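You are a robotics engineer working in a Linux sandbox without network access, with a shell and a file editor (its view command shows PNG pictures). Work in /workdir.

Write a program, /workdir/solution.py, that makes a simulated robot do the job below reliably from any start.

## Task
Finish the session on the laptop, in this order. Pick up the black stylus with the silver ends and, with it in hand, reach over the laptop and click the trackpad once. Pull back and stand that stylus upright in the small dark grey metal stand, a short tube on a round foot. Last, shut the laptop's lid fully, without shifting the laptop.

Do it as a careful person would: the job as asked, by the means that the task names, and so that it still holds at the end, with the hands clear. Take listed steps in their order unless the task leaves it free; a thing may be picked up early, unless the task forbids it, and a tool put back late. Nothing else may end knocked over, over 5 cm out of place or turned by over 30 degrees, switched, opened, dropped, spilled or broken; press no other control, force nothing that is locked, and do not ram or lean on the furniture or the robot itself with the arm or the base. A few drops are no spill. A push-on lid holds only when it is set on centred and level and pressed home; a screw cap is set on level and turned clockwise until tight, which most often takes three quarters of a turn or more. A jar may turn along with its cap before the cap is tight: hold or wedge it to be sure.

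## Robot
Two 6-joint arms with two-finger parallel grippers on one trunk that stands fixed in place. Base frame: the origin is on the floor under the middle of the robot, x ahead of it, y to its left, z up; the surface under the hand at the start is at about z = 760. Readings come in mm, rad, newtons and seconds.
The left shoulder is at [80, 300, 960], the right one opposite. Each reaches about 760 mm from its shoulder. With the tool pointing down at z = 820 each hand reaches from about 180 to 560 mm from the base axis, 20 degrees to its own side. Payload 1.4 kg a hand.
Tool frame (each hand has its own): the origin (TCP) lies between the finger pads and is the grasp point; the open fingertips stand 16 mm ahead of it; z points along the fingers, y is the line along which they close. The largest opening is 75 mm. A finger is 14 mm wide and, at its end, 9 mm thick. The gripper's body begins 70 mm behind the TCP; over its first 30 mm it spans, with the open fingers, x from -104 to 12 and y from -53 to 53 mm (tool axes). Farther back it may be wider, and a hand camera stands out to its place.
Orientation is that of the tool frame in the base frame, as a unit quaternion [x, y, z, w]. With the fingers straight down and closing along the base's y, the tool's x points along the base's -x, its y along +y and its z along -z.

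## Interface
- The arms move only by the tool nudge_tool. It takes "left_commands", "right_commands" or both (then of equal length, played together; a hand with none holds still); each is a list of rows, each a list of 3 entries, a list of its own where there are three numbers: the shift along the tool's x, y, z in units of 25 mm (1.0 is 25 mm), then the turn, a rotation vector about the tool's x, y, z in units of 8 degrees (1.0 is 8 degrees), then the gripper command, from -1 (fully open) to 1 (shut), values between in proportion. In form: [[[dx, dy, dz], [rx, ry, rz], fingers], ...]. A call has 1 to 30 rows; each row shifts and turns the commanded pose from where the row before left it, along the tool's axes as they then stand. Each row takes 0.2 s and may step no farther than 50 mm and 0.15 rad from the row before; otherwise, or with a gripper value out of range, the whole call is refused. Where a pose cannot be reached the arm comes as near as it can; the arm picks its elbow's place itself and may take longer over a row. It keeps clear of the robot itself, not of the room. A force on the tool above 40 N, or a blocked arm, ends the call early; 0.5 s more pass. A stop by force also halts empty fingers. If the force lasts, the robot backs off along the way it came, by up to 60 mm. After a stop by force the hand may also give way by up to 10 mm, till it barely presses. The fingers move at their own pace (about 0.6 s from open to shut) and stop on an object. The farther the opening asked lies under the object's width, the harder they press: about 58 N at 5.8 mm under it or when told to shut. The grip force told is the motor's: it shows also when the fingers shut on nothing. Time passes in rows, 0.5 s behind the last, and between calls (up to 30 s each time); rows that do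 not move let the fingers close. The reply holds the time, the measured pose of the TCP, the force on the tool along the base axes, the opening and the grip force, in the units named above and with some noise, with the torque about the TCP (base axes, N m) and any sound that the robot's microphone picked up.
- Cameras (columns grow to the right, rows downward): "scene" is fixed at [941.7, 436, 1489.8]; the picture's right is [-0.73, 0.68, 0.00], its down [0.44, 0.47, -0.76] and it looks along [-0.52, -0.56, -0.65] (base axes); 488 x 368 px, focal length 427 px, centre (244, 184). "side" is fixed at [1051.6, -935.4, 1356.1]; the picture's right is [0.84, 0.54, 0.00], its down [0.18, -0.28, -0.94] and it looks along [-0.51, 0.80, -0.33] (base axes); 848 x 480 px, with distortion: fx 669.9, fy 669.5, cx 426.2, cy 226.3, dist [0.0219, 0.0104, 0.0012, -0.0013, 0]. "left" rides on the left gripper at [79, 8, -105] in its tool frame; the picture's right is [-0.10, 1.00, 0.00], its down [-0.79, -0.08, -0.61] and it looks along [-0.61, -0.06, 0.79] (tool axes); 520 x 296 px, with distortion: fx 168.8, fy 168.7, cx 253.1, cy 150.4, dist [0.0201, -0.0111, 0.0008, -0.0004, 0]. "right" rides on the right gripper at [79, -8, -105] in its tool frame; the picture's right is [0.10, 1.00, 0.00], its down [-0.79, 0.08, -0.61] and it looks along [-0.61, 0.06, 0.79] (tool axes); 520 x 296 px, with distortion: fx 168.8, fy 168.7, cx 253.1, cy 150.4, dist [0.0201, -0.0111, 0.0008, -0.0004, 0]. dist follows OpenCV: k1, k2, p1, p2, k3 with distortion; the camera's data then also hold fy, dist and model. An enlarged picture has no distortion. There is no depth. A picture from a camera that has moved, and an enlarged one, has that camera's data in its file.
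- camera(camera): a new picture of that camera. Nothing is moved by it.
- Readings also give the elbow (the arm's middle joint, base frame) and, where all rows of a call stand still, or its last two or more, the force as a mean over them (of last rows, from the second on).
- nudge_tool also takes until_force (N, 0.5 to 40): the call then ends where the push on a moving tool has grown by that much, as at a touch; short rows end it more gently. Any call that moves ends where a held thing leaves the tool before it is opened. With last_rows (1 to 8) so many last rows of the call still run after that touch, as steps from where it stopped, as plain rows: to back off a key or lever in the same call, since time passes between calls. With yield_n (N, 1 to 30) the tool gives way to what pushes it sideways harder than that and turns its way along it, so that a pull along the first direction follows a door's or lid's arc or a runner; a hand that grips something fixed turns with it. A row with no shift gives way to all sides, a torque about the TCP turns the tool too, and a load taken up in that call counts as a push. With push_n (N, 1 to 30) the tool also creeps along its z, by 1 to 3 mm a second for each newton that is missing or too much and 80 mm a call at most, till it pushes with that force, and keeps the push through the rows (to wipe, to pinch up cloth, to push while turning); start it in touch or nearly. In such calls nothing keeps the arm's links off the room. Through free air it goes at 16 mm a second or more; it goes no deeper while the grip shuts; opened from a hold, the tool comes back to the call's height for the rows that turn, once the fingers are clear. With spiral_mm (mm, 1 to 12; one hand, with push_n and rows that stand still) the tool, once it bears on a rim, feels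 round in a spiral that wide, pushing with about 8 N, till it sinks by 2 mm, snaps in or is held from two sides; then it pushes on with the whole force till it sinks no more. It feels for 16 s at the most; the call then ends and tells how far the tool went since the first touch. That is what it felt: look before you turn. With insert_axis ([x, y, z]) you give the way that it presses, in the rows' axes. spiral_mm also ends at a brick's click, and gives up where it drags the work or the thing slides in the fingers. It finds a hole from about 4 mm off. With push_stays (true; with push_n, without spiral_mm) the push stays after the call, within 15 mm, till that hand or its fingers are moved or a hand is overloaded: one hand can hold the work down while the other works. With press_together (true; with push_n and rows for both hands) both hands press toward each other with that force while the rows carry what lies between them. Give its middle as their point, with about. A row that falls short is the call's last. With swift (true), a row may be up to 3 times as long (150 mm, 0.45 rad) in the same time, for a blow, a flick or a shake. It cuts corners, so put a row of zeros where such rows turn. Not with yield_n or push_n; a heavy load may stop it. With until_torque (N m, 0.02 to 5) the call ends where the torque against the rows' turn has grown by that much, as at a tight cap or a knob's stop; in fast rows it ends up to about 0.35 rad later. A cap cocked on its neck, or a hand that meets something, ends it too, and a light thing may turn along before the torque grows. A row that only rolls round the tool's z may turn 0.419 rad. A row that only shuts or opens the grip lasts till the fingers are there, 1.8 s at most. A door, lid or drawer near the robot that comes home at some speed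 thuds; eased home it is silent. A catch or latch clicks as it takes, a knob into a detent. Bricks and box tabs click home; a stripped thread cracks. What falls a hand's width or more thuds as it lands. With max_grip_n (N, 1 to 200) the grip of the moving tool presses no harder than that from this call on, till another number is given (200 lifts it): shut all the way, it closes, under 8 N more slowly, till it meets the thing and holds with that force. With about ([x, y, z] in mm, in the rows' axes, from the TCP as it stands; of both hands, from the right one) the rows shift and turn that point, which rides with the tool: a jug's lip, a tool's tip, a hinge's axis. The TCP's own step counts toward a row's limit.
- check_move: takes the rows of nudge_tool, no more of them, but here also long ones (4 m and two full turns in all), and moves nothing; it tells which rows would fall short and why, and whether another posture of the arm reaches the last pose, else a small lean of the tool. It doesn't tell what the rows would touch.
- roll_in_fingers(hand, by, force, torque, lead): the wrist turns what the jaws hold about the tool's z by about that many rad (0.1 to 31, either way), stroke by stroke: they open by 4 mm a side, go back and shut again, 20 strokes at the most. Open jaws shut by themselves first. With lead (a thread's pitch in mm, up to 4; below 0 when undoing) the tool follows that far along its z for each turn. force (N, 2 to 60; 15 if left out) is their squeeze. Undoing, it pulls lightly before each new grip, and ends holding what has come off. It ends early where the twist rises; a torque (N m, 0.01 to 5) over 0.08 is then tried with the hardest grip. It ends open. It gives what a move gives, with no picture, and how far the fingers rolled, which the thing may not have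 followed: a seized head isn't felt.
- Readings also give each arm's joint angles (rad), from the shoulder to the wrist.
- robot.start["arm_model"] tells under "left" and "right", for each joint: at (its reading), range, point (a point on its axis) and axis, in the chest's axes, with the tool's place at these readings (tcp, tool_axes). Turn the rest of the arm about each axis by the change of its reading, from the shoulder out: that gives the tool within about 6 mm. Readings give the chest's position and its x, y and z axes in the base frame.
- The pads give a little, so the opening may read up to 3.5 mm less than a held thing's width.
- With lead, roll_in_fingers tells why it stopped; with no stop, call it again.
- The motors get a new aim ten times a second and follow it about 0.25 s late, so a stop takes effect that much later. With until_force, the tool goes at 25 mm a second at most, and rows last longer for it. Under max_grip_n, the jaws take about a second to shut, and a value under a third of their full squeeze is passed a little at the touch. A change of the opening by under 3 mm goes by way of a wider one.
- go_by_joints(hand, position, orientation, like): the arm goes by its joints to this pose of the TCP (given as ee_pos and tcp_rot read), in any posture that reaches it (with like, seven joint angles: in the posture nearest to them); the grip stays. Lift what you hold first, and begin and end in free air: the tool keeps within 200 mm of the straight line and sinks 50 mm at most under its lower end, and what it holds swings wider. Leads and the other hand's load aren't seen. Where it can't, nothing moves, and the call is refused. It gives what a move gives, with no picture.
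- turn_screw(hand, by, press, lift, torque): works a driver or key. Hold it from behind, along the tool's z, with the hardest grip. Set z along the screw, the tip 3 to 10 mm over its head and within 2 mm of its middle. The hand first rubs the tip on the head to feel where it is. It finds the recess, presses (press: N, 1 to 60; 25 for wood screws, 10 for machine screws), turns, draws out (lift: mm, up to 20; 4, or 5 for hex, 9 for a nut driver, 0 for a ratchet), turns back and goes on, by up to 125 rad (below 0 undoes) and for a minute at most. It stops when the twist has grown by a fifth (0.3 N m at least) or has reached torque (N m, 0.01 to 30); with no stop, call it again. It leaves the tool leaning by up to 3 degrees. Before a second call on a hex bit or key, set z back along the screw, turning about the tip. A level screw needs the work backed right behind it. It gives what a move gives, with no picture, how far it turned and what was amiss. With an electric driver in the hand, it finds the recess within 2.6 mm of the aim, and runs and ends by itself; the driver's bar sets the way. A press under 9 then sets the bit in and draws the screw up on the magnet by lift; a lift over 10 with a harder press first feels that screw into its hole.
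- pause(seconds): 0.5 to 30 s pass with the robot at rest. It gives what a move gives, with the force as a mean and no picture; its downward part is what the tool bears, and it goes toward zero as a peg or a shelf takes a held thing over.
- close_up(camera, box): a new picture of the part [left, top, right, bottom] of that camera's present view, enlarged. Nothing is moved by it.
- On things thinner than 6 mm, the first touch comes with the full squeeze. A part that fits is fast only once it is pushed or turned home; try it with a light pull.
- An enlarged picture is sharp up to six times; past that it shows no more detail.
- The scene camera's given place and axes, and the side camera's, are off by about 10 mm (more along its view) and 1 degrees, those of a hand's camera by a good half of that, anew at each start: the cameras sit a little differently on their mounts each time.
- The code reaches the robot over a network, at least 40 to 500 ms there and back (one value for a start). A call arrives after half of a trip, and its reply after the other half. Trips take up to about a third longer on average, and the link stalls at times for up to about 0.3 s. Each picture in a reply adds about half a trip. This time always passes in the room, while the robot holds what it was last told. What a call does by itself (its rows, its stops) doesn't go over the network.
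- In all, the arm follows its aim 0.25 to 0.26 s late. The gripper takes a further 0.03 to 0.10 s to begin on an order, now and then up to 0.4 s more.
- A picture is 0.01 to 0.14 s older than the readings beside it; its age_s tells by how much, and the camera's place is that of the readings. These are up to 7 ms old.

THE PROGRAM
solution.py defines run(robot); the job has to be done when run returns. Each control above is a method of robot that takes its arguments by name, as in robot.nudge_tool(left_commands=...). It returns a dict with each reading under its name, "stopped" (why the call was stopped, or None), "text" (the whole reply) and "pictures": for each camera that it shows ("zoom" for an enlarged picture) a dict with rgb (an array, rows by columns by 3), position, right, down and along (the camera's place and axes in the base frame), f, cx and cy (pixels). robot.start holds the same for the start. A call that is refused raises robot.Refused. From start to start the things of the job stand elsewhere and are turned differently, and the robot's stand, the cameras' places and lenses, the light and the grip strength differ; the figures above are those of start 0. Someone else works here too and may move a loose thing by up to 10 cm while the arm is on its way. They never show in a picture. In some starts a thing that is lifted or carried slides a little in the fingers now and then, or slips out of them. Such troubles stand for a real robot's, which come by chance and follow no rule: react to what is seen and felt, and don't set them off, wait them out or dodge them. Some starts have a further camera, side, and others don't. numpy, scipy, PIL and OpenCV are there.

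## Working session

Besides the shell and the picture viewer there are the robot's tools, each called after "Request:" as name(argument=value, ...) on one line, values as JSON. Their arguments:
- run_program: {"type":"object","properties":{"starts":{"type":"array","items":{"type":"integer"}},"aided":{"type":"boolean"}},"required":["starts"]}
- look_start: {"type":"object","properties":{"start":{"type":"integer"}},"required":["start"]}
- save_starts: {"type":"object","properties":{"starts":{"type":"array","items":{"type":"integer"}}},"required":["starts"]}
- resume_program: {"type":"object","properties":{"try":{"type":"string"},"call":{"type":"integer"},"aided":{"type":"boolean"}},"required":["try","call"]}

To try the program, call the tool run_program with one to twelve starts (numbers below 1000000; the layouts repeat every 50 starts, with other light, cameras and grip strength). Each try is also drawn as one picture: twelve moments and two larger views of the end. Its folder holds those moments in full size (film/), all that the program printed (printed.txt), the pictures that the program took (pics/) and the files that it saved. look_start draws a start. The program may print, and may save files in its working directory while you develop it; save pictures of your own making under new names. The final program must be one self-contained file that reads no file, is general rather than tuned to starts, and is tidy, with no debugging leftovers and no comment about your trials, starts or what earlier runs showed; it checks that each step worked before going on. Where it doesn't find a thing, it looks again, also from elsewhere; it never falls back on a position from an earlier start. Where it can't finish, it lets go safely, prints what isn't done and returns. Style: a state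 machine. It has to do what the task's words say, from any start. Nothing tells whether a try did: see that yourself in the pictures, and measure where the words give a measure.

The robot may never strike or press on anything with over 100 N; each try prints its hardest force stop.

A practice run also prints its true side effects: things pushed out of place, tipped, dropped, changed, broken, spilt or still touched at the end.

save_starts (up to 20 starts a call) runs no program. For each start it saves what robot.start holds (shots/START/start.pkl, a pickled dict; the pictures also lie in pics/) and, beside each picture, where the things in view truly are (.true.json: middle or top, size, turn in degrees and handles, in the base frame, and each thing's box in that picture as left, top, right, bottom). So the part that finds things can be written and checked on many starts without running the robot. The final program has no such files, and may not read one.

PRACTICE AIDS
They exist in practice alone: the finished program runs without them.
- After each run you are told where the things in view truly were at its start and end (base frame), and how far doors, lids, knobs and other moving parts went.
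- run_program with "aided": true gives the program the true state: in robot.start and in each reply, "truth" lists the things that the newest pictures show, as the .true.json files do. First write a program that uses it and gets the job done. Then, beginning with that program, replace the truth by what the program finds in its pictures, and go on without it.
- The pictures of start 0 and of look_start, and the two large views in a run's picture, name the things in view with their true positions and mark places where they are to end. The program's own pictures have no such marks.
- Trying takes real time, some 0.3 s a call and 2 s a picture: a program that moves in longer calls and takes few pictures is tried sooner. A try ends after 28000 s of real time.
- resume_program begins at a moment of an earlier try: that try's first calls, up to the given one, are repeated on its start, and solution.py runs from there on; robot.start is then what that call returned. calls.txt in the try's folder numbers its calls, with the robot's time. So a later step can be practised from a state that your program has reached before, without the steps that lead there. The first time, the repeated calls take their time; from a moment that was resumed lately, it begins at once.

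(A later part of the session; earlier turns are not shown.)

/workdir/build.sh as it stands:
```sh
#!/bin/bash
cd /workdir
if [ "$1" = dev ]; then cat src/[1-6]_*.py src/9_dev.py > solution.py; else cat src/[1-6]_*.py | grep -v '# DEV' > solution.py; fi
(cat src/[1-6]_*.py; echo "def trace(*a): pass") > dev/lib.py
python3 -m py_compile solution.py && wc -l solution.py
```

```bash
cd /workdir; ./build.sh; awk 'length>120' solution.py | wc -l; grep -n -i 'trace\|DEV\b\|truth\|open(\|pickle\|start [0-9]\|trial' solution.py; python3 -m pyflakes solution.py 2>&1 | head; sed -n 1,30p solution.py; cd dev; python3 mock.py 7 2>&1 | tail -3
```

```text
1432 solution.py
0
673:                if all(np.linalg.norm(move[:3, 3]) <= step and np.trace(move[:3, :3]) >= 1 + 2 * np.cos(0.12)
python3.13: No module named pyflakes
"""Clicks the laptop's trackpad with the stylus, stands the stylus in its stand and shuts the lid.

The left hand works the stylus and the right hand the lid. The arms' readings are only roughly
true, so each thing is measured in the working hand's own camera just before it is touched, by
fitting its known outline to the edges in the picture. Lengths are in mm, angles in rad, and a
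pose is a 4 x 4 matrix in the base frame.
"""
import itertools
from collections import Counter

import cv2
import numpy as np
from scipy.ndimage import gaussian_filter1d, minimum_filter1d
from scipy.optimize import least_squares
from scipy.spatial.transform import Rotation

TABLE = 760.0
UP = np.array([0.0, 0.0, 1.0])
DEGREE = np.pi / 180


# ---------------------------------------------------------------- geometry

def unit(vector):
    return vector / np.linalg.norm(vector, axis=-1, keepdims=True)


def heading(yaw):
    return np.array([np.cos(yaw), np.sin(yaw), 0.0])

Not done: more than one click was heard
```

```bash
cd /workdir; python3 - <<'E'
import ast,collections,re
src=open('solution.py').read(); t=ast.parse(src)
loads=collections.Counter()
for n in ast.walk(t):
    if isinstance(n,ast.Name) and isinstance(n.ctx,ast.Load): loads[n.id]+=1
    if isinstance(n,ast.Attribute) and isinstance(n.ctx,ast.Load): loads[n.attr]+=1
defs=set()
for n in ast.walk(t):
    if isinstance(n,(ast.FunctionDef,ast.ClassDef)): defs.add(n.name)
    if isinstance(n,ast.Name) and isinstance(n.ctx,ast.Store): defs.add(n.id)
    if isinstance(n,ast.Attribute) and isinstance(n.ctx,ast.Store): defs.add(n.attr)
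    if isinstance(n,ast.alias): defs.add((n.asname or n.name))
print('never used:',sorted(d for d in defs if not loads[d]))
# locals stored but never loaded inside their function
for f in ast.walk(t):
    if isinstance(f,ast.FunctionDef):
        st={n.id for n in ast.walk(f) if isinstance(n,ast.Name) and isinstance(n.ctx,ast.Store)}
        ld={n.id for n in ast.walk(f) if isinstance(n,ast.Name) and isinstance(n.ctx,ast.Load)}
        if st-ld-{'_'}: print(f.name, st-ld)
E
grep -n '#' solution.py | grep -v -- '-----' | cut -c1-150 | head -50; md5sum solution.py; cp solution.py out/solution_v2.py
```

```text
never used: ['_', '__init__']
113:        # One channel for each kind of edge; each rises from the thing's inside outward.
298:# Laptop frame: origin on the table under the hinge's middle, x toward the back.
299:# Lid frame: origin on the hinge, the lid reaches along -x, z points out of its back.
302:# Stylus frame: origin at the tip, z toward the cap.
305:# Stand frame: origin under the middle of the foot, z up.
307:# Outline of an open finger as the hand's camera sees it, in the tool frame: from, to, outward.
359:    # From low down, the ridge round the mouth hides the bore's near rim and the tube's far rim.
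515:    # Places that lie near each other show the stand from about the same side.
650:    # Motion. The joints are soft, so the aim (what they are told) differs from where they are.
718:    # Seeing.
779:# The stylus is pinched PINCH ahead of the TCP and GRIP_PLACE from its tip. For the work the
780:# fingers lean toward the tip, so that the camera clears the table when the stylus is upright.
833:    # The fingers may come down to whatever the stylus lies on.
974:# Left-hand viewpoints over the table as (TCP, yaw, pitch in degrees); the right hand's are mirrored.
979:# A state is entered at most this often. A measurement that breaks down counts as a setback too.
1009:        self.held = None  # the stylus's pose in the left tool
1011:        self.setbacks = 0  # since the stylus was last picked up
1039:    # States.
1062:            # A stylus that has slipped out may have fallen on the laptop.
1092:            # Where the second, closer look keeps failing, the first has to do.
1140:            # One slow, steady push, for a quick touch can bounce and click twice.
1157:        # One flank of the tube will do, for the other may lie against something as dark.
1198:        # Little of the laptop shows from here, so in doubt a second survey decides.
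1209:                # The fingers lie flatter than the lid: they bear down on its edge and drag it.
1270:    # Moves.
1321:        # After a new search the stand need not be made out from here: its mouth is sighted next.
1363:    # Checks and measurements.
1423:            # The flanks may be lost against something dark; the border of the silver cone never is.
cd63b8229368c48fb39a66c4ba623656  solution.py
```

Request:
run_program(starts=[40,41,42,43,44,45,46,47,48,49])

```text
start 40: the program ran to its end; ended at 204 s after 101 calls; force stops 0; side effects: none; picture: runs/031_start40/film.png
truly, at the start (base frame, mm): stylus middle [340.0, 148.0, 765.0], turned -25.0 degrees; trackpad middle [435.0, -100.0, 768.0], slid to -0.0 (shut 0.0, open 1.0); stylus stand top [671.0, 68.0, 768.0], turned -19.0 degrees; laptop lid middle [627.0, -100.0, 880.0], turned to 95.7 degrees (shut 0.0, open 105.0); right arrow key middle [492.0, -229.0, 771.0], slid to -0.0 (shut 0.0, open 1.0); down arrow key middle [492.0, -210.0, 771.0], slid to -0.0 (shut 0.0, open 1.0); up arrow key middle [501.0, -210.0, 771.0], slid to -0.0 (shut 0.0, open 1.0); right shift key middle [516.0, -217.0, 771.0], slid to -0.0 (shut 0.0, open 1.0); left arrow key middle [492.0, -190.0, 771.0], slid to -0.0 (shut 0.0, open 1.0); enter key middle [535.0, -221.0, 772.0], slid to -0.0 (shut 0.0, open 1.0); right ctrl key middle [497.0, -171.0, 771.0], slid to -0.0 (shut 0.0, open 1.0); slash key middle [516.0, -186.0, 771.0], slid to -0.0 (shut 0.0, open 1.0); memory card middle [562.0, -258.0, 769.0], turned 0.0 degrees; backslash key middle [554.0, -229.0, 772.0], slid to -0.0 (shut 0.0, open 1.0); quote key middle [535.0, -195.0, 772.0], slid to -0.0 (shut 0.0, open 1.0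); menu key middle [497.0, -152.0, 771.0], slid to -0.0 (shut 0.0, open 1.0)
truly, at the end (base frame, mm): stylus middle [670.0, 70.0, 829.0], turned 150.0 degrees; trackpad middle [435.0, -100.0, 768.0], slid to -0.0 (shut 0.0, open 1.0); stylus stand top [671.0, 68.0, 768.0], turned -19.0 degrees; laptop lid middle [498.0, -100.0, 774.0], turned to -0.0 degrees (shut 0.0, open 105.0); left arrow key middle [492.0, -190.0, 771.0], slid to -0.0 (shut 0.0, open 1.0); right shift key middle [516.0, -217.0, 771.0], slid to -0.0 (shut 0.0, open 1.0); enter key middle [535.0, -221.0, 772.0], slid to -0.0 (shut 0.0, open 1.0); right ctrl key middle [497.0, -171.0, 771.0], slid to -0.0 (shut 0.0, open 1.0); slash key middle [516.0, -186.0, 771.0], slid to -0.0 (shut 0.0, open 1.0); memory card middle [561.0, -258.0, 769.0], turned 0.0 degrees; backslash key middle [554.0, -229.0, 772.0], slid to -0.0 (shut 0.0, open 1.0); quote key middle [535.0, -195.0, 772.0], slid to -0.0 (shut 0.0, open 1.0); menu key middle [497.0, -152.0, 771.0], slid to -0.0 (shut 0.0, open 1.0); full stop key middle [516.0, -167.0, 771.0], slid to -0.0 (shut 0.0, open 1.0); right bracket key middle [554.0, -210.0, 772.0], slid to -0.0 (shut 0.0, open 1.0); semicolon key middle [535.0, -176.0, 772.0], slid to -0.0 (shut 0.0, open 1.0)
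truly, parts that move: trackpad slides from 0 (shut) to 1 (open) mm: -0 at the start, -0 to 0.6 on the way, -0 at the end; laptop lid turns from 0 (shut) to 105 (open) degrees: 95.7 at the start, -0 to 95.8 on the way, -0 at the end; right arrow key slides from 0 (shut) to 1 (open) mm: -0 at the start, -0 to -0 on the way, -0 at the end; down arrow key slides from 0 (shut) to 1 (open) mm: -0 at the start, -0 to -0 on the way, -0 at the end; up arrow key slides from 0 (shut) to 1 (open) mm: -0 at the start, -0 to -0 on the way, -0 at the end; right shift key slides from 0 (shut) to 1 (open) mm: -0 at the start, -0 to -0 on the way, -0 at the end; left arrow key slides from 0 (shut) to 1 (open) mm: -0 at the start, -0 to -0 on the way, -0 at the end; enter key slides from 0 (shut) to 1 (open) mm: -0 at the start, -0 to -0 on the way, -0 at the end
Done.

start 41: the program ran to its end; ended at 477 s after 453 calls; force stops 0; side effects: none; picture: runs/031_start41/film.png
truly, at the start (base frame, mm): stylus middle [569.0, 244.0, 765.0], turned -154.0 degrees; trackpad middle [485.0, -50.0, 768.0], slid to -0.0 (shut 0.0, open 1.0); stylus stand top [753.0, 216.0, 768.0], turned -39.0 degrees; laptop lid middle [677.0, -50.0, 880.0], turned to 95.7 degrees (shut 0.0, open 105.0); right arrow key middle [542.0, -179.0, 771.0], slid to -0.0 (shut 0.0, open 1.0); down arrow key middle [542.0, -160.0, 771.0], slid to -0.0 (shut 0.0, open 1.0); right shift key middle [566.0, -167.0, 771.0], slid to -0.0 (shut 0.0, open 1.0); left arrow key middle [542.0, -140.0, 771.0], slid to -0.0 (shut 0.0, open 1.0); enter key middle [585.0, -171.0, 772.0], slid to -0.0 (shut 0.0, open 1.0); right ctrl key middle [547.0, -121.0, 771.0], slid to -0.0 (shut 0.0, open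 1.0); memory card middle [612.0, -208.0, 769.0], turned 0.0 degrees; slash key middle [566.0, -136.0, 771.0], slid to -0.0 (shut 0.0, open 1.0); menu key middle [547.0, -102.0, 771.0], slid to -0.0 (shut 0.0, open 1.0); full stop key middle [566.0, -117.0, 771.0], slid to -0.0 (shut 0.0, open 1.0); backspace key middle [624.0, -174.0, 773.0], slid to -0.0 (shut 0.0, open 1.0); right alt key middle [547.0, -83.0, 771.0], slid to -0.0 (shut 0.0, open 1.0)
truly, at the end (base frame, mm): stylus middle [752.0, 213.0, 828.0], turned -106.0 degrees; trackpad middle [485.0, -50.0, 768.0], slid to -0.0 (shut 0.0, open 1.0); stylus stand top [752.0, 215.0, 768.0], turned -39.0 degrees; laptop lid middle [677.0, -50.0, 880.0], turned to 95.7 degrees (shut 0.0, open 105.0); right arrow key middle [542.0, -179.0, 771.0], slid to -0.0 (shut 0.0, open 1.0); down arrow key middle [542.0, -160.0, 771.0], slid to -0.0 (shut 0.0, open 1.0); left arrow key middle [542.0, -140.0, 771.0], slid to -0.0 (shut 0.0, open 1.0); right shift key middle [566.0, -167.0, 771.0], slid to -0.0 (shut 0.0, open 1.0); enter key middle [585.0, -171.0, 772.0], slid to -0.0 (shut 0.0, open 1.0); right ctrl key middle [547.0, -121.0, 771.0], slid to -0.0 (shut 0.0, open 1.0); menu key middle [547.0, -102.0, 771.0], slid to -0.0 (shut 0.0, open 1.0); full stop key middle [566.0, -117.0, 771.0], slid to -0.0 (shut 0.0, open 1.0); right alt key middle [547.0, -83.0, 771.0], slid to -0.0 (shut 0.0, open 1.0); comma key middle [566.0, -98.0, 771.0], slid to -0.0 (shut 0.0, open 1.0); left ctrl key middle [547.0, 74.0, 771.0], slid to -0.0 (shut 0.0, open 1.0); letter m key middle [566.0, -79.0, 771.0], slid to -0.0 (shut 0.0, open 1.0)
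truly, parts that move: trackpad slides from 0 (shut) to 1 (open) mm: -0 at the start, -0 to 0.6 on the way, -0 at the end; laptop lid turns from 0 (shut) to 105 (open) degrees: 95.7 at the start, 95.7 to 95.7 on the way, 95.7 at the end; right arrow key slides from 0 (shut) to 1 (open) mm: -0 at the start, -0 to -0 on the way, -0 at the end; down arrow key slides from 0 (shut) to 1 (open) mm: -0 at the start, -0 to -0 on the way, -0 at the end; right shift key slides from 0 (shut) to 1 (open) mm: -0 at the start, -0 to -0 on the way, -0 at the end; left arrow key slides from 0 (shut) to 1 (open) mm: -0 at the start, -0 to -0 on the way, -0 at the end; enter key slides from 0 (shut) to 1 (open) mm: -0 at the start, -0 to -0 on the way, -0 at the end; right ctrl key slides from 0 (shut) to 1 (open) mm: -0 at the start, -0 to -0 on the way, -0 at the end
check_standing: the stylus is not seen standing in the stand
search: the stylus or its stand is not to be seen
search: the stylus or its stand is not to be seen
search: the stylus or its stand is not to be seen
search: the stylus or its stand is not to be seen
search: the stylus or its stand is not to be seen
search: the stylus or its stand is not to be seen
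search: the stylus or its stand is not to be seen
search: the stylus or its stand is not to be seen
search: the stylus or its stand is not to be seen
search: the stylus or its stand is not to be seen
search: the stylus or its stand is not to be seen
Not done: the stylus is not in its stand; the lid is not shut

start 42: the program ran to its end; ended at 203 s after 128 calls; force stops 0; side effects: none; picture: runs/031_start42/film.png
truly, at the start (base frame, mm): stylus middle [412.0, 161.0, 765.0], turned 158.0 degrees; trackpad middle [385.0, -100.0, 768.0], slid to -0.0 (shut 0.0, open 1.0); stylus stand top [566.0, 118.0, 768.0], turned 124.0 degrees; laptop lid middle [577.0, -100.0, 880.0], turned to 95.7 degrees (shut 0.0, open 105.0); right arrow key middle [442.0, -229.0, 771.0], slid to -0.0 (shut 0.0, open 1.0); down arrow key middle [442.0, -210.0, 771.0], slid to -0.0 (shut 0.0, open 1.0); up arrow key middle [451.0, -210.0, 771.0], slid to -0.0 (shut 0.0, open 1.0); right shift key middle [466.0, -217.0, 771.0], slid to -0.0 (shut 0.0, open 1.0); enter key middle [485.0, -221.0, 772.0], slid to -0.0 (shut 0.0, open 1.0); left arrow key middle [442.0, -190.0, 771.0], slid to -0.0 (shut 0.0, open 1.0); memory card middle [512.0, -258.0, 769.0], turned 0.0 degrees; backslash key middle [504.0, -229.0, 772.0], slid to -0.0 (shut 0.0, open 1.0); slash key middle [466.0, -186.0, 771.0], slid to -0.0 (shut 0.0, open 1.0); quote key middle [485.0, -195.0, 772.0], slid to -0.0 (shut 0.0, open 1.0); right ctrl key middle [447.0, -171.0, 771.0], slid to -0.0 (shut 0.0, open 1.0); right bracket key middle [504.0, -210.0, 772.0], slid to -0.0 (shut 0.0, open 1.0)
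truly, at the end (base frame, mm): stylus middle [564.0, 116.0, 829.0], turned -137.0 degrees; trackpad middle [385.0, -100.0, 768.0], slid to -0.0 (shut 0.0, open 1.0); stylus stand top [565.0, 117.0, 768.0], turned 123.0 degrees; laptop lid middle [448.0, -100.0, 774.0], turned to -0.0 degrees (shut 0.0, open 105.0); right shift key middle [466.0, -217.0, 771.0], slid to -0.0 (shut 0.0, open 1.0); left arrow key middle [442.0, -190.0, 771.0], slid to -0.0 (shut 0.0, open 1.0); enter key middle [485.0, -221.0, 772.0], slid to -0.0 (shut 0.0, open 1.0); memory card middle [511.0, -258.0, 769.0], turned 0.0 degrees; right ctrl key middle [447.0, -171.0, 771.0], slid to -0.0 (shut 0.0, open 1.0); slash key middle [466.0, -186.0, 771.0], slid to -0.0 (shut 0.0, open 1.0); backslash key middle [504.0, -229.0, 772.0], slid to -0.0 (shut 0.0, open 1.0); quote key middle [485.0, -195.0, 772.0], slid to -0.0 (shut 0.0, open 1.0); right bracket key middle [504.0, -210.0, 772.0], slid to -0.0 (shut 0.0, open 1.0); full stop key middle [466.0, -167.0, 771.0], slid to -0.0 (shut 0.0, open 1.0); menu key middle [447.0, -152.0, 771.0], slid to -0.0 (shut 0.0, open 1.0); semicolon key middle [485.0, -176.0, 772.0], slid to -0.0 (shut 0.0, open 1.0)
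truly, parts that move: trackpad slides from 0 (shut) to 1 (open) mm: -0 at the start, -0 to 0.6 on the way, -0 at the end; laptop lid turns from 0 (shut) to 105 (open) degrees: 95.7 at the start, -0 to 95.7 on the way, -0 at the end; right arrow key slides from 0 (shut) to 1 (open) mm: -0 at the start, -0 to -0 on the way, -0 at the end; down arrow key slides from 0 (shut) to 1 (open) mm: -0 at the start, -0 to -0 on the way, -0 at the end; up arrow key slides from 0 (shut) to 1 (open) mm: -0 at the start, -0 to -0 on the way, -0 at the end; right shift key slides from 0 (shut) to 1 (open) mm: -0 at the start, -0 to -0 on the way, -0 at the end; enter key slides from 0 (shut) to 1 (open) mm: -0 at the start, -0 to -0 on the way, -0 at the end; left arrow key slides from 0 (shut) to 1 (open) mm: -0 at the start, -0 to -0 on the way, -0 at the end
Done.

start 43: the program ran to its end; ended at 212 s after 127 calls; force stops 0; side effects: none; picture: runs/031_start43/film.png
truly, at the start (base frame, mm): stylus middle [506.0, 355.0, 765.0], turned 173.0 degrees; trackpad middle [435.0, -50.0, 768.0], slid to -0.0 (shut 0.0, open 1.0); stylus stand top [527.0, 226.0, 768.0], turned 66.0 degrees; laptop lid middle [627.0, -50.0, 880.0], turned to 95.7 degrees (shut 0.0, open 105.0); stylus stand middle [527.0, 226.0, 785.0], turned 66.0 degrees; right shift key middle [516.0, -167.0, 771.0], slid to -0.0 (shut 0.0, open 1.0); left arrow key middle [492.0, -140.0, 771.0], slid to -0.0 (shut 0.0, open 1.0); enter key middle [535.0, -171.0, 772.0], slid to -0.0 (shut 0.0, open 1.0); memory card middle [562.0, -208.0, 769.0], turned 0.0 degrees; backslash key middle [554.0, -179.0, 772.0], slid to -0.0 (shut 0.0, open 1.0); slash key middle [516.0, -136.0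, 771.0], slid to -0.0 (shut 0.0, open 1.0); right ctrl key middle [497.0, -121.0, 771.0], slid to -0.0 (shut 0.0, open 1.0); quote key middle [535.0, -145.0, 772.0], slid to -0.0 (shut 0.0, open 1.0); right bracket key middle [554.0, -160.0, 772.0], slid to -0.0 (shut 0.0, open 1.0); backspace key middle [574.0, -174.0, 773.0], slid to -0.0 (shut 0.0, open 1.0); full stop key middle [516.0, -117.0, 771.0], slid to -0.0 (shut 0.0, open 1.0)
truly, at the end (base frame, mm): stylus middle [524.0, 227.0, 829.0], turned -176.0 degrees; trackpad middle [435.0, -50.0, 768.0], slid to -0.0 (shut 0.0, open 1.0); stylus stand top [526.0, 226.0, 768.0], turned 65.0 degrees; laptop lid middle [498.0, -50.0, 774.0], turned to -0.0 degrees (shut 0.0, open 105.0); stylus stand middle [526.0, 226.0, 785.0], turned 65.0 degrees; right shift key middle [516.0, -167.0, 771.0], slid to -0.0 (shut 0.0, open 1.0); left arrow key middle [492.0, -140.0, 771.0], slid to -0.0 (shut 0.0, open 1.0); enter key middle [535.0, -171.0, 772.0], slid to -0.0 (shut 0.0, open 1.0); memory card middle [561.0, -208.0, 769.0], turned 0.0 degrees; right ctrl key middle [497.0, -121.0, 771.0], slid to -0.0 (shut 0.0, open 1.0); slash key middle [516.0, -136.0, 771.0], slid to -0.0 (shut 0.0, open 1.0); quote key middle [535.0, -145.0, 772.0], slid to -0.0 (shut 0.0, open 1.0); menu key middle [497.0, -102.0, 771.0], slid to -0.0 (shut 0.0, open 1.0); right bracket key middle [554.0, -160.0, 772.0], slid to -0.0 (shut 0.0, open 1.0); full stop key middle [516.0, -117.0, 771.0], slid to -0.0 (shut 0.0, open 1.0); flash drive middle [588.0, -211.0, 769.0], turned 0.0 degrees
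truly, parts that move: trackpad slides from 0 (shut) to 1 (open) mm: -0 at the start, -0 to 0.6 on the way, -0 at the end; laptop lid turns from 0 (shut) to 105 (open) degrees: 95.7 at the start, -0 to 95.7 on the way, -0 at the end; right shift key slides from 0 (shut) to 1 (open) mm: -0 at the start, -0 to -0 on the way, -0 at the end; left arrow key slides from 0 (shut) to 1 (open) mm: -0 at the start, -0 to -0 on the way, -0 at the end; enter key slides from 0 (shut) to 1 (open) mm: -0 at the start, -0 to -0 on the way, -0 at the end; backslash key slides from 0 (shut) to 1 (open) mm: -0 at the start, -0 to -0 on the way, -0 at the end; slash key slides from 0 (shut) to 1 (open) mm: -0 at the start, -0 to -0 on the way, -0 at the end; right ctrl key slides from 0 (shut) to 1 (open) mm: -0 at the start, -0 to -0 on the way, -0 at the end
Done.

start 44: the program ran to its end; ended at 172 s after 102 calls; force stops 0; side effects: none; picture: runs/031_start44/film.png
truly, at the start (base frame, mm): stylus middle [465.0, 294.0, 765.0], turned -99.0 degrees; trackpad middle [485.0, -50.0, 768.0], slid to -0.0 (shut 0.0, open 1.0); stylus stand top [749.0, 242.0, 768.0], turned -6.0 degrees; laptop lid middle [677.0, -50.0, 880.0], turned to 95.7 degrees (shut 0.0, open 105.0); right shift key middle [566.0, -167.0, 771.0], slid to -0.0 (shut 0.0, open 1.0); left arrow key middle [542.0, -140.0, 771.0], slid to -0.0 (shut 0.0, open 1.0); enter key middle [585.0, -171.0, 772.0], slid to -0.0 (shut 0.0, open 1.0); right ctrl key middle [547.0, -121.0, 771.0], slid to -0.0 (shut 0.0, open 1.0); memory card middle [612.0, -208.0, 769.0], turned 0.0 degrees; slash key middle [566.0, -136.0, 771.0], slid to -0.0 (shut 0.0, open 1.0); menu key middle [547.0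, -102.0, 771.0], slid to -0.0 (shut 0.0, open 1.0); full stop key middle [566.0, -117.0, 771.0], slid to -0.0 (shut 0.0, open 1.0); semicolon key middle [585.0, -126.0, 772.0], slid to -0.0 (shut 0.0, open 1.0); backspace key middle [624.0, -174.0, 773.0], slid to -0.0 (shut 0.0, open 1.0); right alt key middle [547.0, -83.0, 771.0], slid to -0.0 (shut 0.0, open 1.0); comma key middle [566.0, -98.0, 771.0], slid to -0.0 (shut 0.0, open 1.0)
truly, at the end (base frame, mm): stylus middle [747.0, 243.0, 829.0], turned -148.0 degrees; trackpad middle [485.0, -50.0, 768.0], slid to -0.0 (shut 0.0, open 1.0); stylus stand top [749.0, 242.0, 768.0], turned -6.0 degrees; laptop lid middle [548.0, -50.0, 774.0], turned to -0.0 degrees (shut 0.0, open 105.0); down arrow key middle [542.0, -160.0, 771.0], slid to -0.0 (shut 0.0, open 1.0); left arrow key middle [542.0, -140.0, 771.0], slid to -0.0 (shut 0.0, open 1.0); right shift key middle [566.0, -167.0, 771.0], slid to -0.0 (shut 0.0, open 1.0); enter key middle [585.0, -171.0, 772.0], slid to -0.0 (shut 0.0, open 1.0); right ctrl key middle [547.0, -121.0, 771.0], slid to -0.0 (shut 0.0, open 1.0); slash key middle [566.0, -136.0, 771.0], slid to -0.0 (shut 0.0, open 1.0); memory card middle [611.0, -208.0, 769.0], turned 0.0 degrees; backslash key middle [604.0, -179.0, 772.0], slid to -0.0 (shut 0.0, open 1.0); quote key middle [585.0, -145.0, 772.0], slid to -0.0 (shut 0.0, open 1.0); menu key middle [547.0, -102.0, 771.0], slid to -0.0 (shut 0.0, open 1.0); full stop key middle [566.0, -117.0, 771.0], slid to -0.0 (shut 0.0, open 1.0); right bracket key middle [604.0, -160.0, 772.0], slid to -0.0 (shut 0.0, open 1.0)
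truly, parts that move: trackpad slides from 0 (shut) to 1 (open) mm: -0 at the start, -0 to 0.6 on the way, -0 at the end; laptop lid turns from 0 (shut) to 105 (open) degrees: 95.7 at the start, -0 to 95.7 on the way, -0 at the end; right shift key slides from 0 (shut) to 1 (open) mm: -0 at the start, -0 to -0 on the way, -0 at the end; left arrow key slides from 0 (shut) to 1 (open) mm: -0 at the start, -0 to -0 on the way, -0 at the end; enter key slides from 0 (shut) to 1 (open) mm: -0 at the start, -0 to -0 on the way, -0 at the end; right ctrl key slides from 0 (shut) to 1 (open) mm: -0 at the start, -0 to -0 on the way, -0 at the end; slash key slides from 0 (shut) to 1 (open) mm: -0 at the start, -0 to -0 on the way, -0 at the end; menu key slides from 0 (shut) to 1 (open) mm: -0 at the start, -0 to -0 on the way, -0 at the end
Done.

start 45: the program ran to its end; ended at 186 s after 101 calls; force stops 0; side effects: none; picture: runs/031_start45/film.png
truly, at the start (base frame, mm): stylus middle [343.0, 215.0, 765.0], turned -83.0 degrees; trackpad middle [435.0, -100.0, 768.0], slid to -0.0 (shut 0.0, open 1.0); stylus stand top [595.0, 281.0, 768.0], turned 100.0 degrees; laptop lid middle [627.0, -100.0, 880.0], turned to 95.7 degrees (shut 0.0, open 105.0); right arrow key middle [492.0, -229.0, 771.0], slid to -0.0 (shut 0.0, open 1.0); down arrow key middle [492.0, -210.0, 771.0], slid to -0.0 (shut 0.0, open 1.0); up arrow key middle [501.0, -210.0, 771.0], slid to -0.0 (shut 0.0, open 1.0); right shift key middle [516.0, -217.0, 771.0], slid to -0.0 (shut 0.0, open 1.0); left arrow key middle [492.0, -190.0, 771.0], slid to -0.0 (shut 0.0, open 1.0); enter key middle [535.0, -221.0, 772.0], slid to -0.0 (shut 0.0, open 1.0); right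 ctrl key middle [497.0, -171.0, 771.0], slid to -0.0 (shut 0.0, open 1.0); slash key middle [516.0, -186.0, 771.0], slid to -0.0 (shut 0.0, open 1.0); memory card middle [562.0, -258.0, 769.0], turned 0.0 degrees; backslash key middle [554.0, -229.0, 772.0], slid to -0.0 (shut 0.0, open 1.0); quote key middle [535.0, -195.0, 772.0], slid to -0.0 (shut 0.0, open 1.0); menu key middle [497.0, -152.0, 771.0], slid to -0.0 (shut 0.0, open 1.0)
truly, at the end (base frame, mm): stylus middle [592.0, 283.0, 829.0], turned -176.0 degrees; trackpad middle [435.0, -100.0, 768.0], slid to -0.0 (shut 0.0, open 1.0); stylus stand top [593.0, 281.0, 768.0], turned 99.0 degrees; laptop lid middle [498.0, -100.0, 774.0], turned to -0.0 degrees (shut 0.0, open 105.0); right arrow key middle [492.0, -229.0, 771.0], slid to -0.0 (shut 0.0, open 1.0); down arrow key middle [492.0, -210.0, 771.0], slid to -0.0 (shut 0.0, open 1.0); up arrow key middle [501.0, -210.0, 771.0], slid to -0.0 (shut 0.0, open 1.0); left arrow key middle [492.0, -190.0, 771.0], slid to -0.0 (shut 0.0, open 1.0); right shift key middle [516.0, -217.0, 771.0], slid to -0.0 (shut 0.0, open 1.0); right ctrl key middle [497.0, -171.0, 771.0], slid to -0.0 (shut 0.0, open 1.0); enter key middle [535.0, -221.0, 772.0], slid to -0.0 (shut 0.0, open 1.0); slash key middle [516.0, -186.0, 771.0], slid to -0.0 (shut 0.0, open 1.0); menu key middle [497.0, -152.0, 771.0], slid to -0.0 (shut 0.0, open 1.0); memory card middle [561.0, -258.0, 769.0], turned 0.0 degrees; quote key middle [535.0, -195.0, 772.0], slid to -0.0 (shut 0.0, open 1.0); backslash key middle [554.0, -229.0, 772.0], slid to -0.0 (shut 0.0, open 1.0)
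truly, parts that move: trackpad slides from 0 (shut) to 1 (open) mm: -0 at the start, -0 to 0.6 on the way, -0 at the end; laptop lid turns from 0 (shut) to 105 (open) degrees: 95.7 at the start, -0 to 95.7 on the way, -0 at the end; right arrow key slides from 0 (shut) to 1 (open) mm: -0 at the start, -0 to -0 on the way, -0 at the end; down arrow key slides from 0 (shut) to 1 (open) mm: -0 at the start, -0 to -0 on the way, -0 at the end; up arrow key slides from 0 (shut) to 1 (open) mm: -0 at the start, -0 to -0 on the way, -0 at the end; right shift key slides from 0 (shut) to 1 (open) mm: -0 at the start, -0 to -0 on the way, -0 at the end; left arrow key slides from 0 (shut) to 1 (open) mm: -0 at the start, -0 to -0 on the way, -0 at the end; enter key slides from 0 (shut) to 1 (open) mm: -0 at the start, -0 to -0 on the way, -0 at the end
Done.

start 46: the program ran to its end; ended at 146 s after 96 calls; force stops 0; side effects: none; picture: runs/031_start46/film.png
truly, at the start (base frame, mm): stylus middle [383.0, 313.0, 765.0], turned -76.0 degrees; trackpad middle [385.0, -50.0, 768.0], slid to -0.0 (shut 0.0, open 1.0); stylus stand top [459.0, 254.0, 768.0], turned 74.0 degrees; laptop lid middle [577.0, -50.0, 880.0], turned to 95.7 degrees (shut 0.0, open 105.0); stylus stand middle [459.0, 254.0, 785.0], turned 74.0 degrees; right arrow key middle [442.0, -179.0, 771.0], slid to -0.0 (shut 0.0, open 1.0); down arrow key middle [442.0, -160.0, 771.0], slid to -0.0 (shut 0.0, open 1.0); memory card middle [512.0, -208.0, 769.0], turned 0.0 degrees; right shift key middle [466.0, -167.0, 771.0], slid to -0.0 (shut 0.0, open 1.0); up arrow key middle [451.0, -160.0, 771.0], slid to -0.0 (shut 0.0, open 1.0); enter key middle [485.0,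 -171.0, 772.0], slid to -0.0 (shut 0.0, open 1.0); backslash key middle [504.0, -179.0, 772.0], slid to -0.0 (shut 0.0, open 1.0); left arrow key middle [442.0, -140.0, 771.0], slid to -0.0 (shut 0.0, open 1.0); right bracket key middle [504.0, -160.0, 772.0], slid to -0.0 (shut 0.0, open 1.0); quote key middle [485.0, -145.0, 772.0], slid to -0.0 (shut 0.0, open 1.0); backspace key middle [524.0, -174.0, 773.0], slid to -0.0 (shut 0.0, open 1.0)
truly, at the end (base frame, mm): stylus middle [457.0, 255.0, 829.0], turned -159.0 degrees; trackpad middle [385.0, -50.0, 768.0], slid to -0.0 (shut 0.0, open 1.0); stylus stand top [459.0, 254.0, 768.0], turned 74.0 degrees; laptop lid middle [448.0, -50.0, 774.0], turned to -0.0 degrees (shut 0.0, open 105.0); stylus stand middle [459.0, 254.0, 785.0], turned 74.0 degrees; down arrow key middle [442.0, -160.0, 771.0], slid to -0.0 (shut 0.0, open 1.0); right shift key middle [466.0, -167.0, 771.0], slid to -0.0 (shut 0.0, open 1.0); left arrow key middle [442.0, -140.0, 771.0], slid to -0.0 (shut 0.0, open 1.0); enter key middle [485.0, -171.0, 772.0], slid to -0.0 (shut 0.0, open 1.0); memory card middle [511.0, -208.0, 769.0], turned 0.0 degrees; backslash key middle [504.0, -179.0, 772.0], slid to -0.0 (shut 0.0, open 1.0); slash key middle [466.0, -136.0, 771.0], slid to -0.0 (shut 0.0, open 1.0); right ctrl key middle [447.0, -121.0, 771.0], slid to -0.0 (shut 0.0, open 1.0); quote key middle [485.0, -145.0, 772.0], slid to -0.0 (shut 0.0, open 1.0); flash drive middle [538.0, -211.0, 769.0], turned 0.0 degrees; right bracket key middle [504.0, -160.0, 772.0], slid to -0.0 (shut 0.0, open 1.0)
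truly, parts that move: trackpad slides from 0 (shut) to 1 (open) mm: -0 at the start, -0 to 0.6 on the way, -0 at the end; laptop lid turns from 0 (shut) to 105 (open) degrees: 95.7 at the start, -0 to 95.7 on the way, -0 at the end; right arrow key slides from 0 (shut) to 1 (open) mm: -0 at the start, -0 to -0 on the way, -0 at the end; down arrow key slides from 0 (shut) to 1 (open) mm: -0 at the start, -0 to -0 on the way, -0 at the end; right shift key slides from 0 (shut) to 1 (open) mm: -0 at the start, -0 to -0 on the way, -0 at the end; up arrow key slides from 0 (shut) to 1 (open) mm: -0 at the start, -0 to -0 on the way, -0 at the end; enter key slides from 0 (shut) to 1 (open) mm: -0 at the start, -0 to -0 on the way, -0 at the end; backslash key slides from 0 (shut) to 1 (open) mm: -0 at the start, -0 to -0 on the way, -0 at the end
Done.

start 47: the program ran to its end; ended at 160 s after 96 calls; force stops 0; side effects: none; picture: runs/031_start47/film.png
truly, at the start (base frame, mm): stylus middle [416.0, 306.0, 765.0], turned -84.0 degrees; trackpad middle [385.0, -100.0, 768.0], slid to -0.0 (shut 0.0, open 1.0); stylus stand top [532.0, 230.0, 768.0], turned -2.0 degrees; laptop lid middle [577.0, -100.0, 880.0], turned to 95.7 degrees (shut 0.0, open 105.0); right arrow key middle [442.0, -229.0, 771.0], slid to -0.0 (shut 0.0, open 1.0); down arrow key middle [442.0, -210.0, 771.0], slid to -0.0 (shut 0.0, open 1.0); up arrow key middle [451.0, -210.0, 771.0], slid to -0.0 (shut 0.0, open 1.0); right shift key middle [466.0, -217.0, 771.0], slid to -0.0 (shut 0.0, open 1.0); enter key middle [485.0, -221.0, 772.0], slid to -0.0 (shut 0.0, open 1.0); left arrow key middle [442.0, -190.0, 771.0], slid to -0.0 (shut 0.0, open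 1.0); memory card middle [512.0, -258.0, 769.0], turned 0.0 degrees; backslash key middle [504.0, -229.0, 772.0], slid to -0.0 (shut 0.0, open 1.0); slash key middle [466.0, -186.0, 771.0], slid to -0.0 (shut 0.0, open 1.0); quote key middle [485.0, -195.0, 772.0], slid to -0.0 (shut 0.0, open 1.0); right bracket key middle [504.0, -210.0, 772.0], slid to -0.0 (shut 0.0, open 1.0); right ctrl key middle [447.0, -171.0, 771.0], slid to -0.0 (shut 0.0, open 1.0)
truly, at the end (base frame, mm): stylus middle [532.0, 236.0, 829.0], turned 88.0 degrees; trackpad middle [385.0, -100.0, 768.0], slid to -0.0 (shut 0.0, open 1.0); stylus stand top [532.0, 230.0, 768.0], turned -2.0 degrees; laptop lid middle [448.0, -100.0, 774.0], turned to -0.0 degrees (shut 0.0, open 105.0); down arrow key middle [442.0, -210.0, 771.0], slid to -0.0 (shut 0.0, open 1.0); up arrow key middle [451.0, -210.0, 771.0], slid to -0.0 (shut 0.0, open 1.0); right shift key middle [466.0, -217.0, 771.0], slid to -0.0 (shut 0.0, open 1.0); left arrow key middle [442.0, -190.0, 771.0], slid to -0.0 (shut 0.0, open 1.0); enter key middle [485.0, -221.0, 772.0], slid to -0.0 (shut 0.0, open 1.0); right ctrl key middle [447.0, -171.0, 771.0], slid to -0.0 (shut 0.0, open 1.0); slash key middle [466.0, -186.0, 771.0], slid to -0.0 (shut 0.0, open 1.0); memory card middle [511.0, -258.0, 769.0], turned 0.0 degrees; backslash key middle [504.0, -229.0, 772.0], slid to -0.0 (shut 0.0, open 1.0); quote key middle [485.0, -195.0, 772.0], slid to -0.0 (shut 0.0, open 1.0); right bracket key middle [504.0, -210.0, 772.0], slid to -0.0 (shut 0.0, open 1.0); full stop key middle [466.0, -167.0, 771.0], slid to -0.0 (shut 0.0, open 1.0)
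truly, parts that move: trackpad slides from 0 (shut) to 1 (open) mm: -0 at the start, -0 to 0.6 on the way, -0 at the end; laptop lid turns from 0 (shut) to 105 (open) degrees: 95.7 at the start, -0 to 95.7 on the way, -0 at the end; right arrow key slides from 0 (shut) to 1 (open) mm: -0 at the start, -0 to -0 on the way, -0 at the end; down arrow key slides from 0 (shut) to 1 (open) mm: -0 at the start, -0 to -0 on the way, -0 at the end; up arrow key slides from 0 (shut) to 1 (open) mm: -0 at the start, -0 to -0 on the way, -0 at the end; right shift key slides from 0 (shut) to 1 (open) mm: -0 at the start, -0 to -0 on the way, -0 at the end; enter key slides from 0 (shut) to 1 (open) mm: -0 at the start, -0 to -0 on the way, -0 at the end; left arrow key slides from 0 (shut) to 1 (open) mm: -0 at the start, -0 to -0 on the way, -0 at the end
Done.

start 48: the program ran to its end; ended at 216 s after 128 calls; force stops 0; side effects: none; picture: runs/031_start48/film.png
truly, at the start (base frame, mm): stylus middle [353.0, 102.0, 765.0], turned 124.0 degrees; trackpad middle [435.0, -150.0, 768.0], slid to -0.0 (shut 0.0, open 1.0); stylus stand top [677.0, 103.0, 768.0], turned 134.0 degrees; laptop lid middle [627.0, -150.0, 880.0], turned to 95.7 degrees (shut 0.0, open 105.0); right arrow key middle [492.0, -279.0, 771.0], slid to -0.0 (shut 0.0, open 1.0); down arrow key middle [492.0, -260.0, 771.0], slid to -0.0 (shut 0.0, open 1.0); up arrow key middle [501.0, -260.0, 771.0], slid to -0.0 (shut 0.0, open 1.0); left arrow key middle [492.0, -240.0, 771.0], slid to -0.0 (shut 0.0, open 1.0); right shift key middle [516.0, -267.0, 771.0], slid to -0.0 (shut 0.0, open 1.0); right ctrl key middle [497.0, -221.0, 771.0], slid to -0.0 (shut 0.0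, open 1.0); slash key middle [516.0, -236.0, 771.0], slid to -0.0 (shut 0.0, open 1.0); menu key middle [497.0, -202.0, 771.0], slid to -0.0 (shut 0.0, open 1.0); enter key middle [535.0, -271.0, 772.0], slid to -0.0 (shut 0.0, open 1.0); full stop key middle [516.0, -217.0, 771.0], slid to -0.0 (shut 0.0, open 1.0); quote key middle [535.0, -245.0, 772.0], slid to -0.0 (shut 0.0, open 1.0); right alt key middle [497.0, -183.0, 771.0], slid to -0.0 (shut 0.0, open 1.0)
truly, at the end (base frame, mm): stylus middle [676.0, 103.0, 829.0], turned -132.0 degrees; trackpad middle [435.0, -150.0, 768.0], slid to -0.0 (shut 0.0, open 1.0); stylus stand top [677.0, 103.0, 768.0], turned 135.0 degrees; laptop lid middle [498.0, -150.0, 774.0], turned to -0.0 degrees (shut 0.0, open 105.0); down arrow key middle [492.0, -260.0, 771.0], slid to -0.0 (shut 0.0, open 1.0); left arrow key middle [492.0, -240.0, 771.0], slid to -0.0 (shut 0.0, open 1.0); right shift key middle [516.0, -267.0, 771.0], slid to -0.0 (shut 0.0, open 1.0); right ctrl key middle [497.0, -221.0, 771.0], slid to -0.0 (shut 0.0, open 1.0); slash key middle [516.0, -236.0, 771.0], slid to -0.0 (shut 0.0, open 1.0); enter key middle [535.0, -271.0, 772.0], slid to -0.0 (shut 0.0, open 1.0); menu key middle [497.0, -202.0, 771.0], slid to -0.0 (shut 0.0, open 1.0); full stop key middle [516.0, -217.0, 771.0], slid to -0.0 (shut 0.0, open 1.0); quote key middle [535.0, -245.0, 772.0], slid to -0.0 (shut 0.0, open 1.0); right alt key middle [497.0, -183.0, 771.0], slid to -0.0 (shut 0.0, open 1.0); semicolon key middle [535.0, -226.0, 772.0], slid to -0.0 (shut 0.0, open 1.0); comma key middle [516.0, -198.0, 771.0], slid to -0.0 (shut 0.0, open 1.0)
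truly, parts that move: trackpad slides from 0 (shut) to 1 (open) mm: -0 at the start, -0 to 0.6 on the way, -0 at the end; laptop lid turns from 0 (shut) to 105 (open) degrees: 95.7 at the start, -0 to 95.7 on the way, -0 at the end; right arrow key slides from 0 (shut) to 1 (open) mm: -0 at the start, -0 to -0 on the way, -0 at the end; down arrow key slides from 0 (shut) to 1 (open) mm: -0 at the start, -0 to -0 on the way, -0 at the end; up arrow key slides from 0 (shut) to 1 (open) mm: -0 at the start, -0 to -0 on the way, -0 at the end; left arrow key slides from 0 (shut) to 1 (open) mm: -0 at the start, -0 to -0 on the way, -0 at the end; right shift key slides from 0 (shut) to 1 (open) mm: -0 at the start, -0 to -0 on the way, -0 at the end; right ctrl key slides from 0 (shut) to 1 (open) mm: -0 at the start, -0 to -0 on the way, -0 at the end
Done.

start 49: the program ran to its end; ended at 200 s after 104 calls; force stops 0; side effects: none; picture: runs/031_start49/film.png
truly, at the start (base frame, mm): stylus middle [424.0, 256.0, 765.0], turned 108.0 degrees; trackpad middle [385.0, -150.0, 768.0], slid to -0.0 (shut 0.0, open 1.0); stylus stand top [652.0, 167.0, 768.0], turned 5.0 degrees; laptop lid middle [577.0, -150.0, 880.0], turned to 95.7 degrees (shut 0.0, open 105.0); right arrow key middle [442.0, -279.0, 771.0], slid to -0.0 (shut 0.0, open 1.0); down arrow key middle [442.0, -260.0, 771.0], slid to -0.0 (shut 0.0, open 1.0); up arrow key middle [451.0, -260.0, 771.0], slid to -0.0 (shut 0.0, open 1.0); left arrow key middle [442.0, -240.0, 771.0], slid to -0.0 (shut 0.0, open 1.0); right shift key middle [466.0, -267.0, 771.0], slid to -0.0 (shut 0.0, open 1.0); enter key middle [485.0, -271.0, 772.0], slid to -0.0 (shut 0.0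, open 1.0); right ctrl key middle [447.0, -221.0, 771.0], slid to -0.0 (shut 0.0, open 1.0); slash key middle [466.0, -236.0, 771.0], slid to -0.0 (shut 0.0, open 1.0); quote key middle [485.0, -245.0, 772.0], slid to -0.0 (shut 0.0, open 1.0); full stop key middle [466.0, -217.0, 771.0], slid to -0.0 (shut 0.0, open 1.0); backslash key middle [504.0, -279.0, 772.0], slid to -0.0 (shut 0.0, open 1.0); menu key middle [447.0, -202.0, 771.0], slid to -0.0 (shut 0.0, open 1.0)
truly, at the end (base frame, mm): stylus middle [650.0, 167.0, 829.0], turned -122.0 degrees; trackpad middle [385.0, -150.0, 768.0], slid to -0.0 (shut 0.0, open 1.0); stylus stand top [651.0, 167.0, 768.0], turned 5.0 degrees; laptop lid middle [448.0, -150.0, 774.0], turned to -0.0 degrees (shut 0.0, open 105.0); left arrow key middle [442.0, -240.0, 771.0], slid to -0.0 (shut 0.0, open 1.0); right shift key middle [466.0, -267.0, 771.0], slid to -0.0 (shut 0.0, open 1.0); right ctrl key middle [447.0, -221.0, 771.0], slid to -0.0 (shut 0.0, open 1.0); slash key middle [466.0, -236.0, 771.0], slid to -0.0 (shut 0.0, open 1.0); enter key middle [485.0, -271.0, 772.0], slid to -0.0 (shut 0.0, open 1.0); menu key middle [447.0, -202.0, 771.0], slid to -0.0 (shut 0.0, open 1.0); full stop key middle [466.0, -217.0, 771.0], slid to -0.0 (shut 0.0, open 1.0); quote key middle [485.0, -245.0, 772.0], slid to -0.0 (shut 0.0, open 1.0); backslash key middle [504.0, -279.0, 772.0], slid to -0.0 (shut 0.0, open 1.0); right alt key middle [447.0, -183.0, 771.0], slid to -0.0 (shut 0.0, open 1.0); semicolon key middle [485.0, -226.0, 772.0], slid to -0.0 (shut 0.0, open 1.0); memory card middle [511.0, -308.0, 769.0], turned 0.0 degrees
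truly, parts that move: trackpad slides from 0 (shut) to 1 (open) mm: -0 at the start, -0 to 0.6 on the way, -0 at the end; laptop lid turns from 0 (shut) to 105 (open) degrees: 95.7 at the start, -0 to 95.7 on the way, -0 at the end; right arrow key slides from 0 (shut) to 1 (open) mm: -0 at the start, -0 to -0 on the way, -0 at the end; down arrow key slides from 0 (shut) to 1 (open) mm: -0 at the start, -0 to -0 on the way, -0 at the end; up arrow key slides from 0 (shut) to 1 (open) mm: -0 at the start, -0 to -0 on the way, -0 at the end; left arrow key slides from 0 (shut) to 1 (open) mm: -0 at the start, -0 to -0 on the way, -0 at the end; right shift key slides from 0 (shut) to 1 (open) mm: -0 at the start, -0 to -0 on the way, -0 at the end; enter key slides from 0 (shut) to 1 (open) mm: -0 at the start, -0 to -0 on the way, -0 at the end
Done.
```

```bash
cd /workdir
ls runs/031_start41/pics | grep png | sed -n 20,44p | tr '\n' ' '; echo; grep -n 'def stands_in' -A14 src/3_things.py; grep -n 'def stand_viewpoints' -A22 src/5_plan.py; grep -n 'def fit_stand' -A10 src/3_things.py; cat dev/sheet.py
```

```text
077_zoom.png 078_zoom.png 081_zoom.png 082_zoom.png 083_left.png 095_zoom.png 096_zoom.png 097_zoom.png 102_zoom.png 103_zoom.png 104_zoom.png 109_zoom.png 110_zoom.png 111_zoom.png 123_zoom.png 129_zoom.png 131_zoom.png 133_zoom.png 138_left.png 139_zoom.png 140_zoom.png 141_zoom.png 142_zoom.png 144_left.png 145_zoom.png 
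251:def stands_in(view, stand):
252-    """Whether the view shows the stylus upright in the stand and down on its floor."""
253-    holder = fit_stand(view, stand, 18)
254-    if holder is None:
255-        return False
256-    guess = slide_onto(view, standing_outline, shifted(holder.pose, STAND_FLOOR * UP), 6)
257-    fit = Fit(view, standing_outline, guess, [2, 2, 5, 0.07, 0.07, 1e-4], (4, 3, 2, 1.2, 0.8), pivot=40 * UP)
258-    tip, cap = apply(inverse(holder.pose) @ fit.pose, [0 * UP, STYLUS_LENGTH * UP])
259-    trace(None, "standing", fit.support, fit.seen, tip, cap)  # DEV
260-    return fit.good(0.6, 0.6) and np.linalg.norm(tip - STAND_FLOOR * UP) < 12 and angle_between(cap - tip, UP) < 0.25
261-
262-
174:def stand_viewpoints(arm, desk):
175-    """Poses from which the camera looks past the open fingers at the stand and what stands in it."""
176-    middle = apply(desk.stand, 60 * UP)
177-    for pitch, turn in ((55, 0), (45, -20), (45, 20), (30, 0)):
178-        axes = pointing(yaw_of(middle - arm.base) + turn * DEGREE, pitch * DEGREE)
179-        pose = frame(axes, middle - axes @ (15, 0, 135))
180-        if comfort(arm, desk, [pose], WIDE_OPEN) > 0.4:
181-            yield pose
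182-
183-
184-def hook(arm, desk, opened, lift=0.0):
185-    """The tool's pose, as steep as the arm can reach, with the shut fingers laid over the lid's edge."""
186-    lid = desk.laptop @ lid_frame(opened)
187-    edge, inward = apply(lid, (-LID_LENGTH, HOOK_SIDEWAYS, LID_BACK)), lid[:3, 0]
188-    for pitch in np.arange(70, 10, -1.5) * DEGREE:
189-        axes = pointing((yaw_of(edge - arm.base) + yaw_of(desk.laptop[:3, 0])) / 2, pitch)
190-        tip = edge + lift * UP + (HOOK_OVERLAP * axes[:, 2] if pitch < opened
191-                                  else (HOOK_OVERLAP + 15 * (pitch - opened)) * inward)
192-        pose = frame(axes, tip - axes @ (5, 0, FINGERTIP))
193-        if arm.solve(pose)[2] > 0.7 and arm.leeway(pose) > 0.15:
194-            return pose
195-    raise Setback("the lid's edge is out of reach")
196-
230:def fit_stand(view, guess, slack, lean=0.03):
231-    pose = slide_onto(view, stand_outline, guess, slack)
232-    fit = Fit(view, stand_outline, pose, [8, 8, 8, lean, lean, 1e-4], (3, 2, 1.5, 1, 0.7), pivot=UP * STAND_HEIGHT)
233-    return fit if fit.good(0.62, 0.5) else None
234-
235-
236-def fit_mouth(view, guess, slack):
237-    fit = Fit(view, mouth_outline, slide_onto(view, mouth_outline, guess, slack, gap=0.8),
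238-              [5, 5, 5, 0.02, 0.02, 1e-4], (2, 1.5, 1, 0.7, 0.5), pivot=UP * STAND_HEIGHT)
239-    trace(None, "stand", fit.pose, fit.support, fit.seen)  # DEV
240-    return fit if fit.good(0.55, 0.33) else None
import sys
from common import *
run=sorted(glob.glob('/workdir/runs/*'+sys.argv[1]+'*'))[-1]
L=pickle.load(open(run+'/log.pkl','rb'));idx=[int(a) for a in sys.argv[2:]]
n=min(4,len(idx)) if len(idx)!=6 else 3
save('a.png',grid([label(cv2.resize(L[i]['pic']['rgb'],(440,250),interpolation=cv2.INTER_AREA),f"{i} {L[i]['state']}") for i in idx],n))
```

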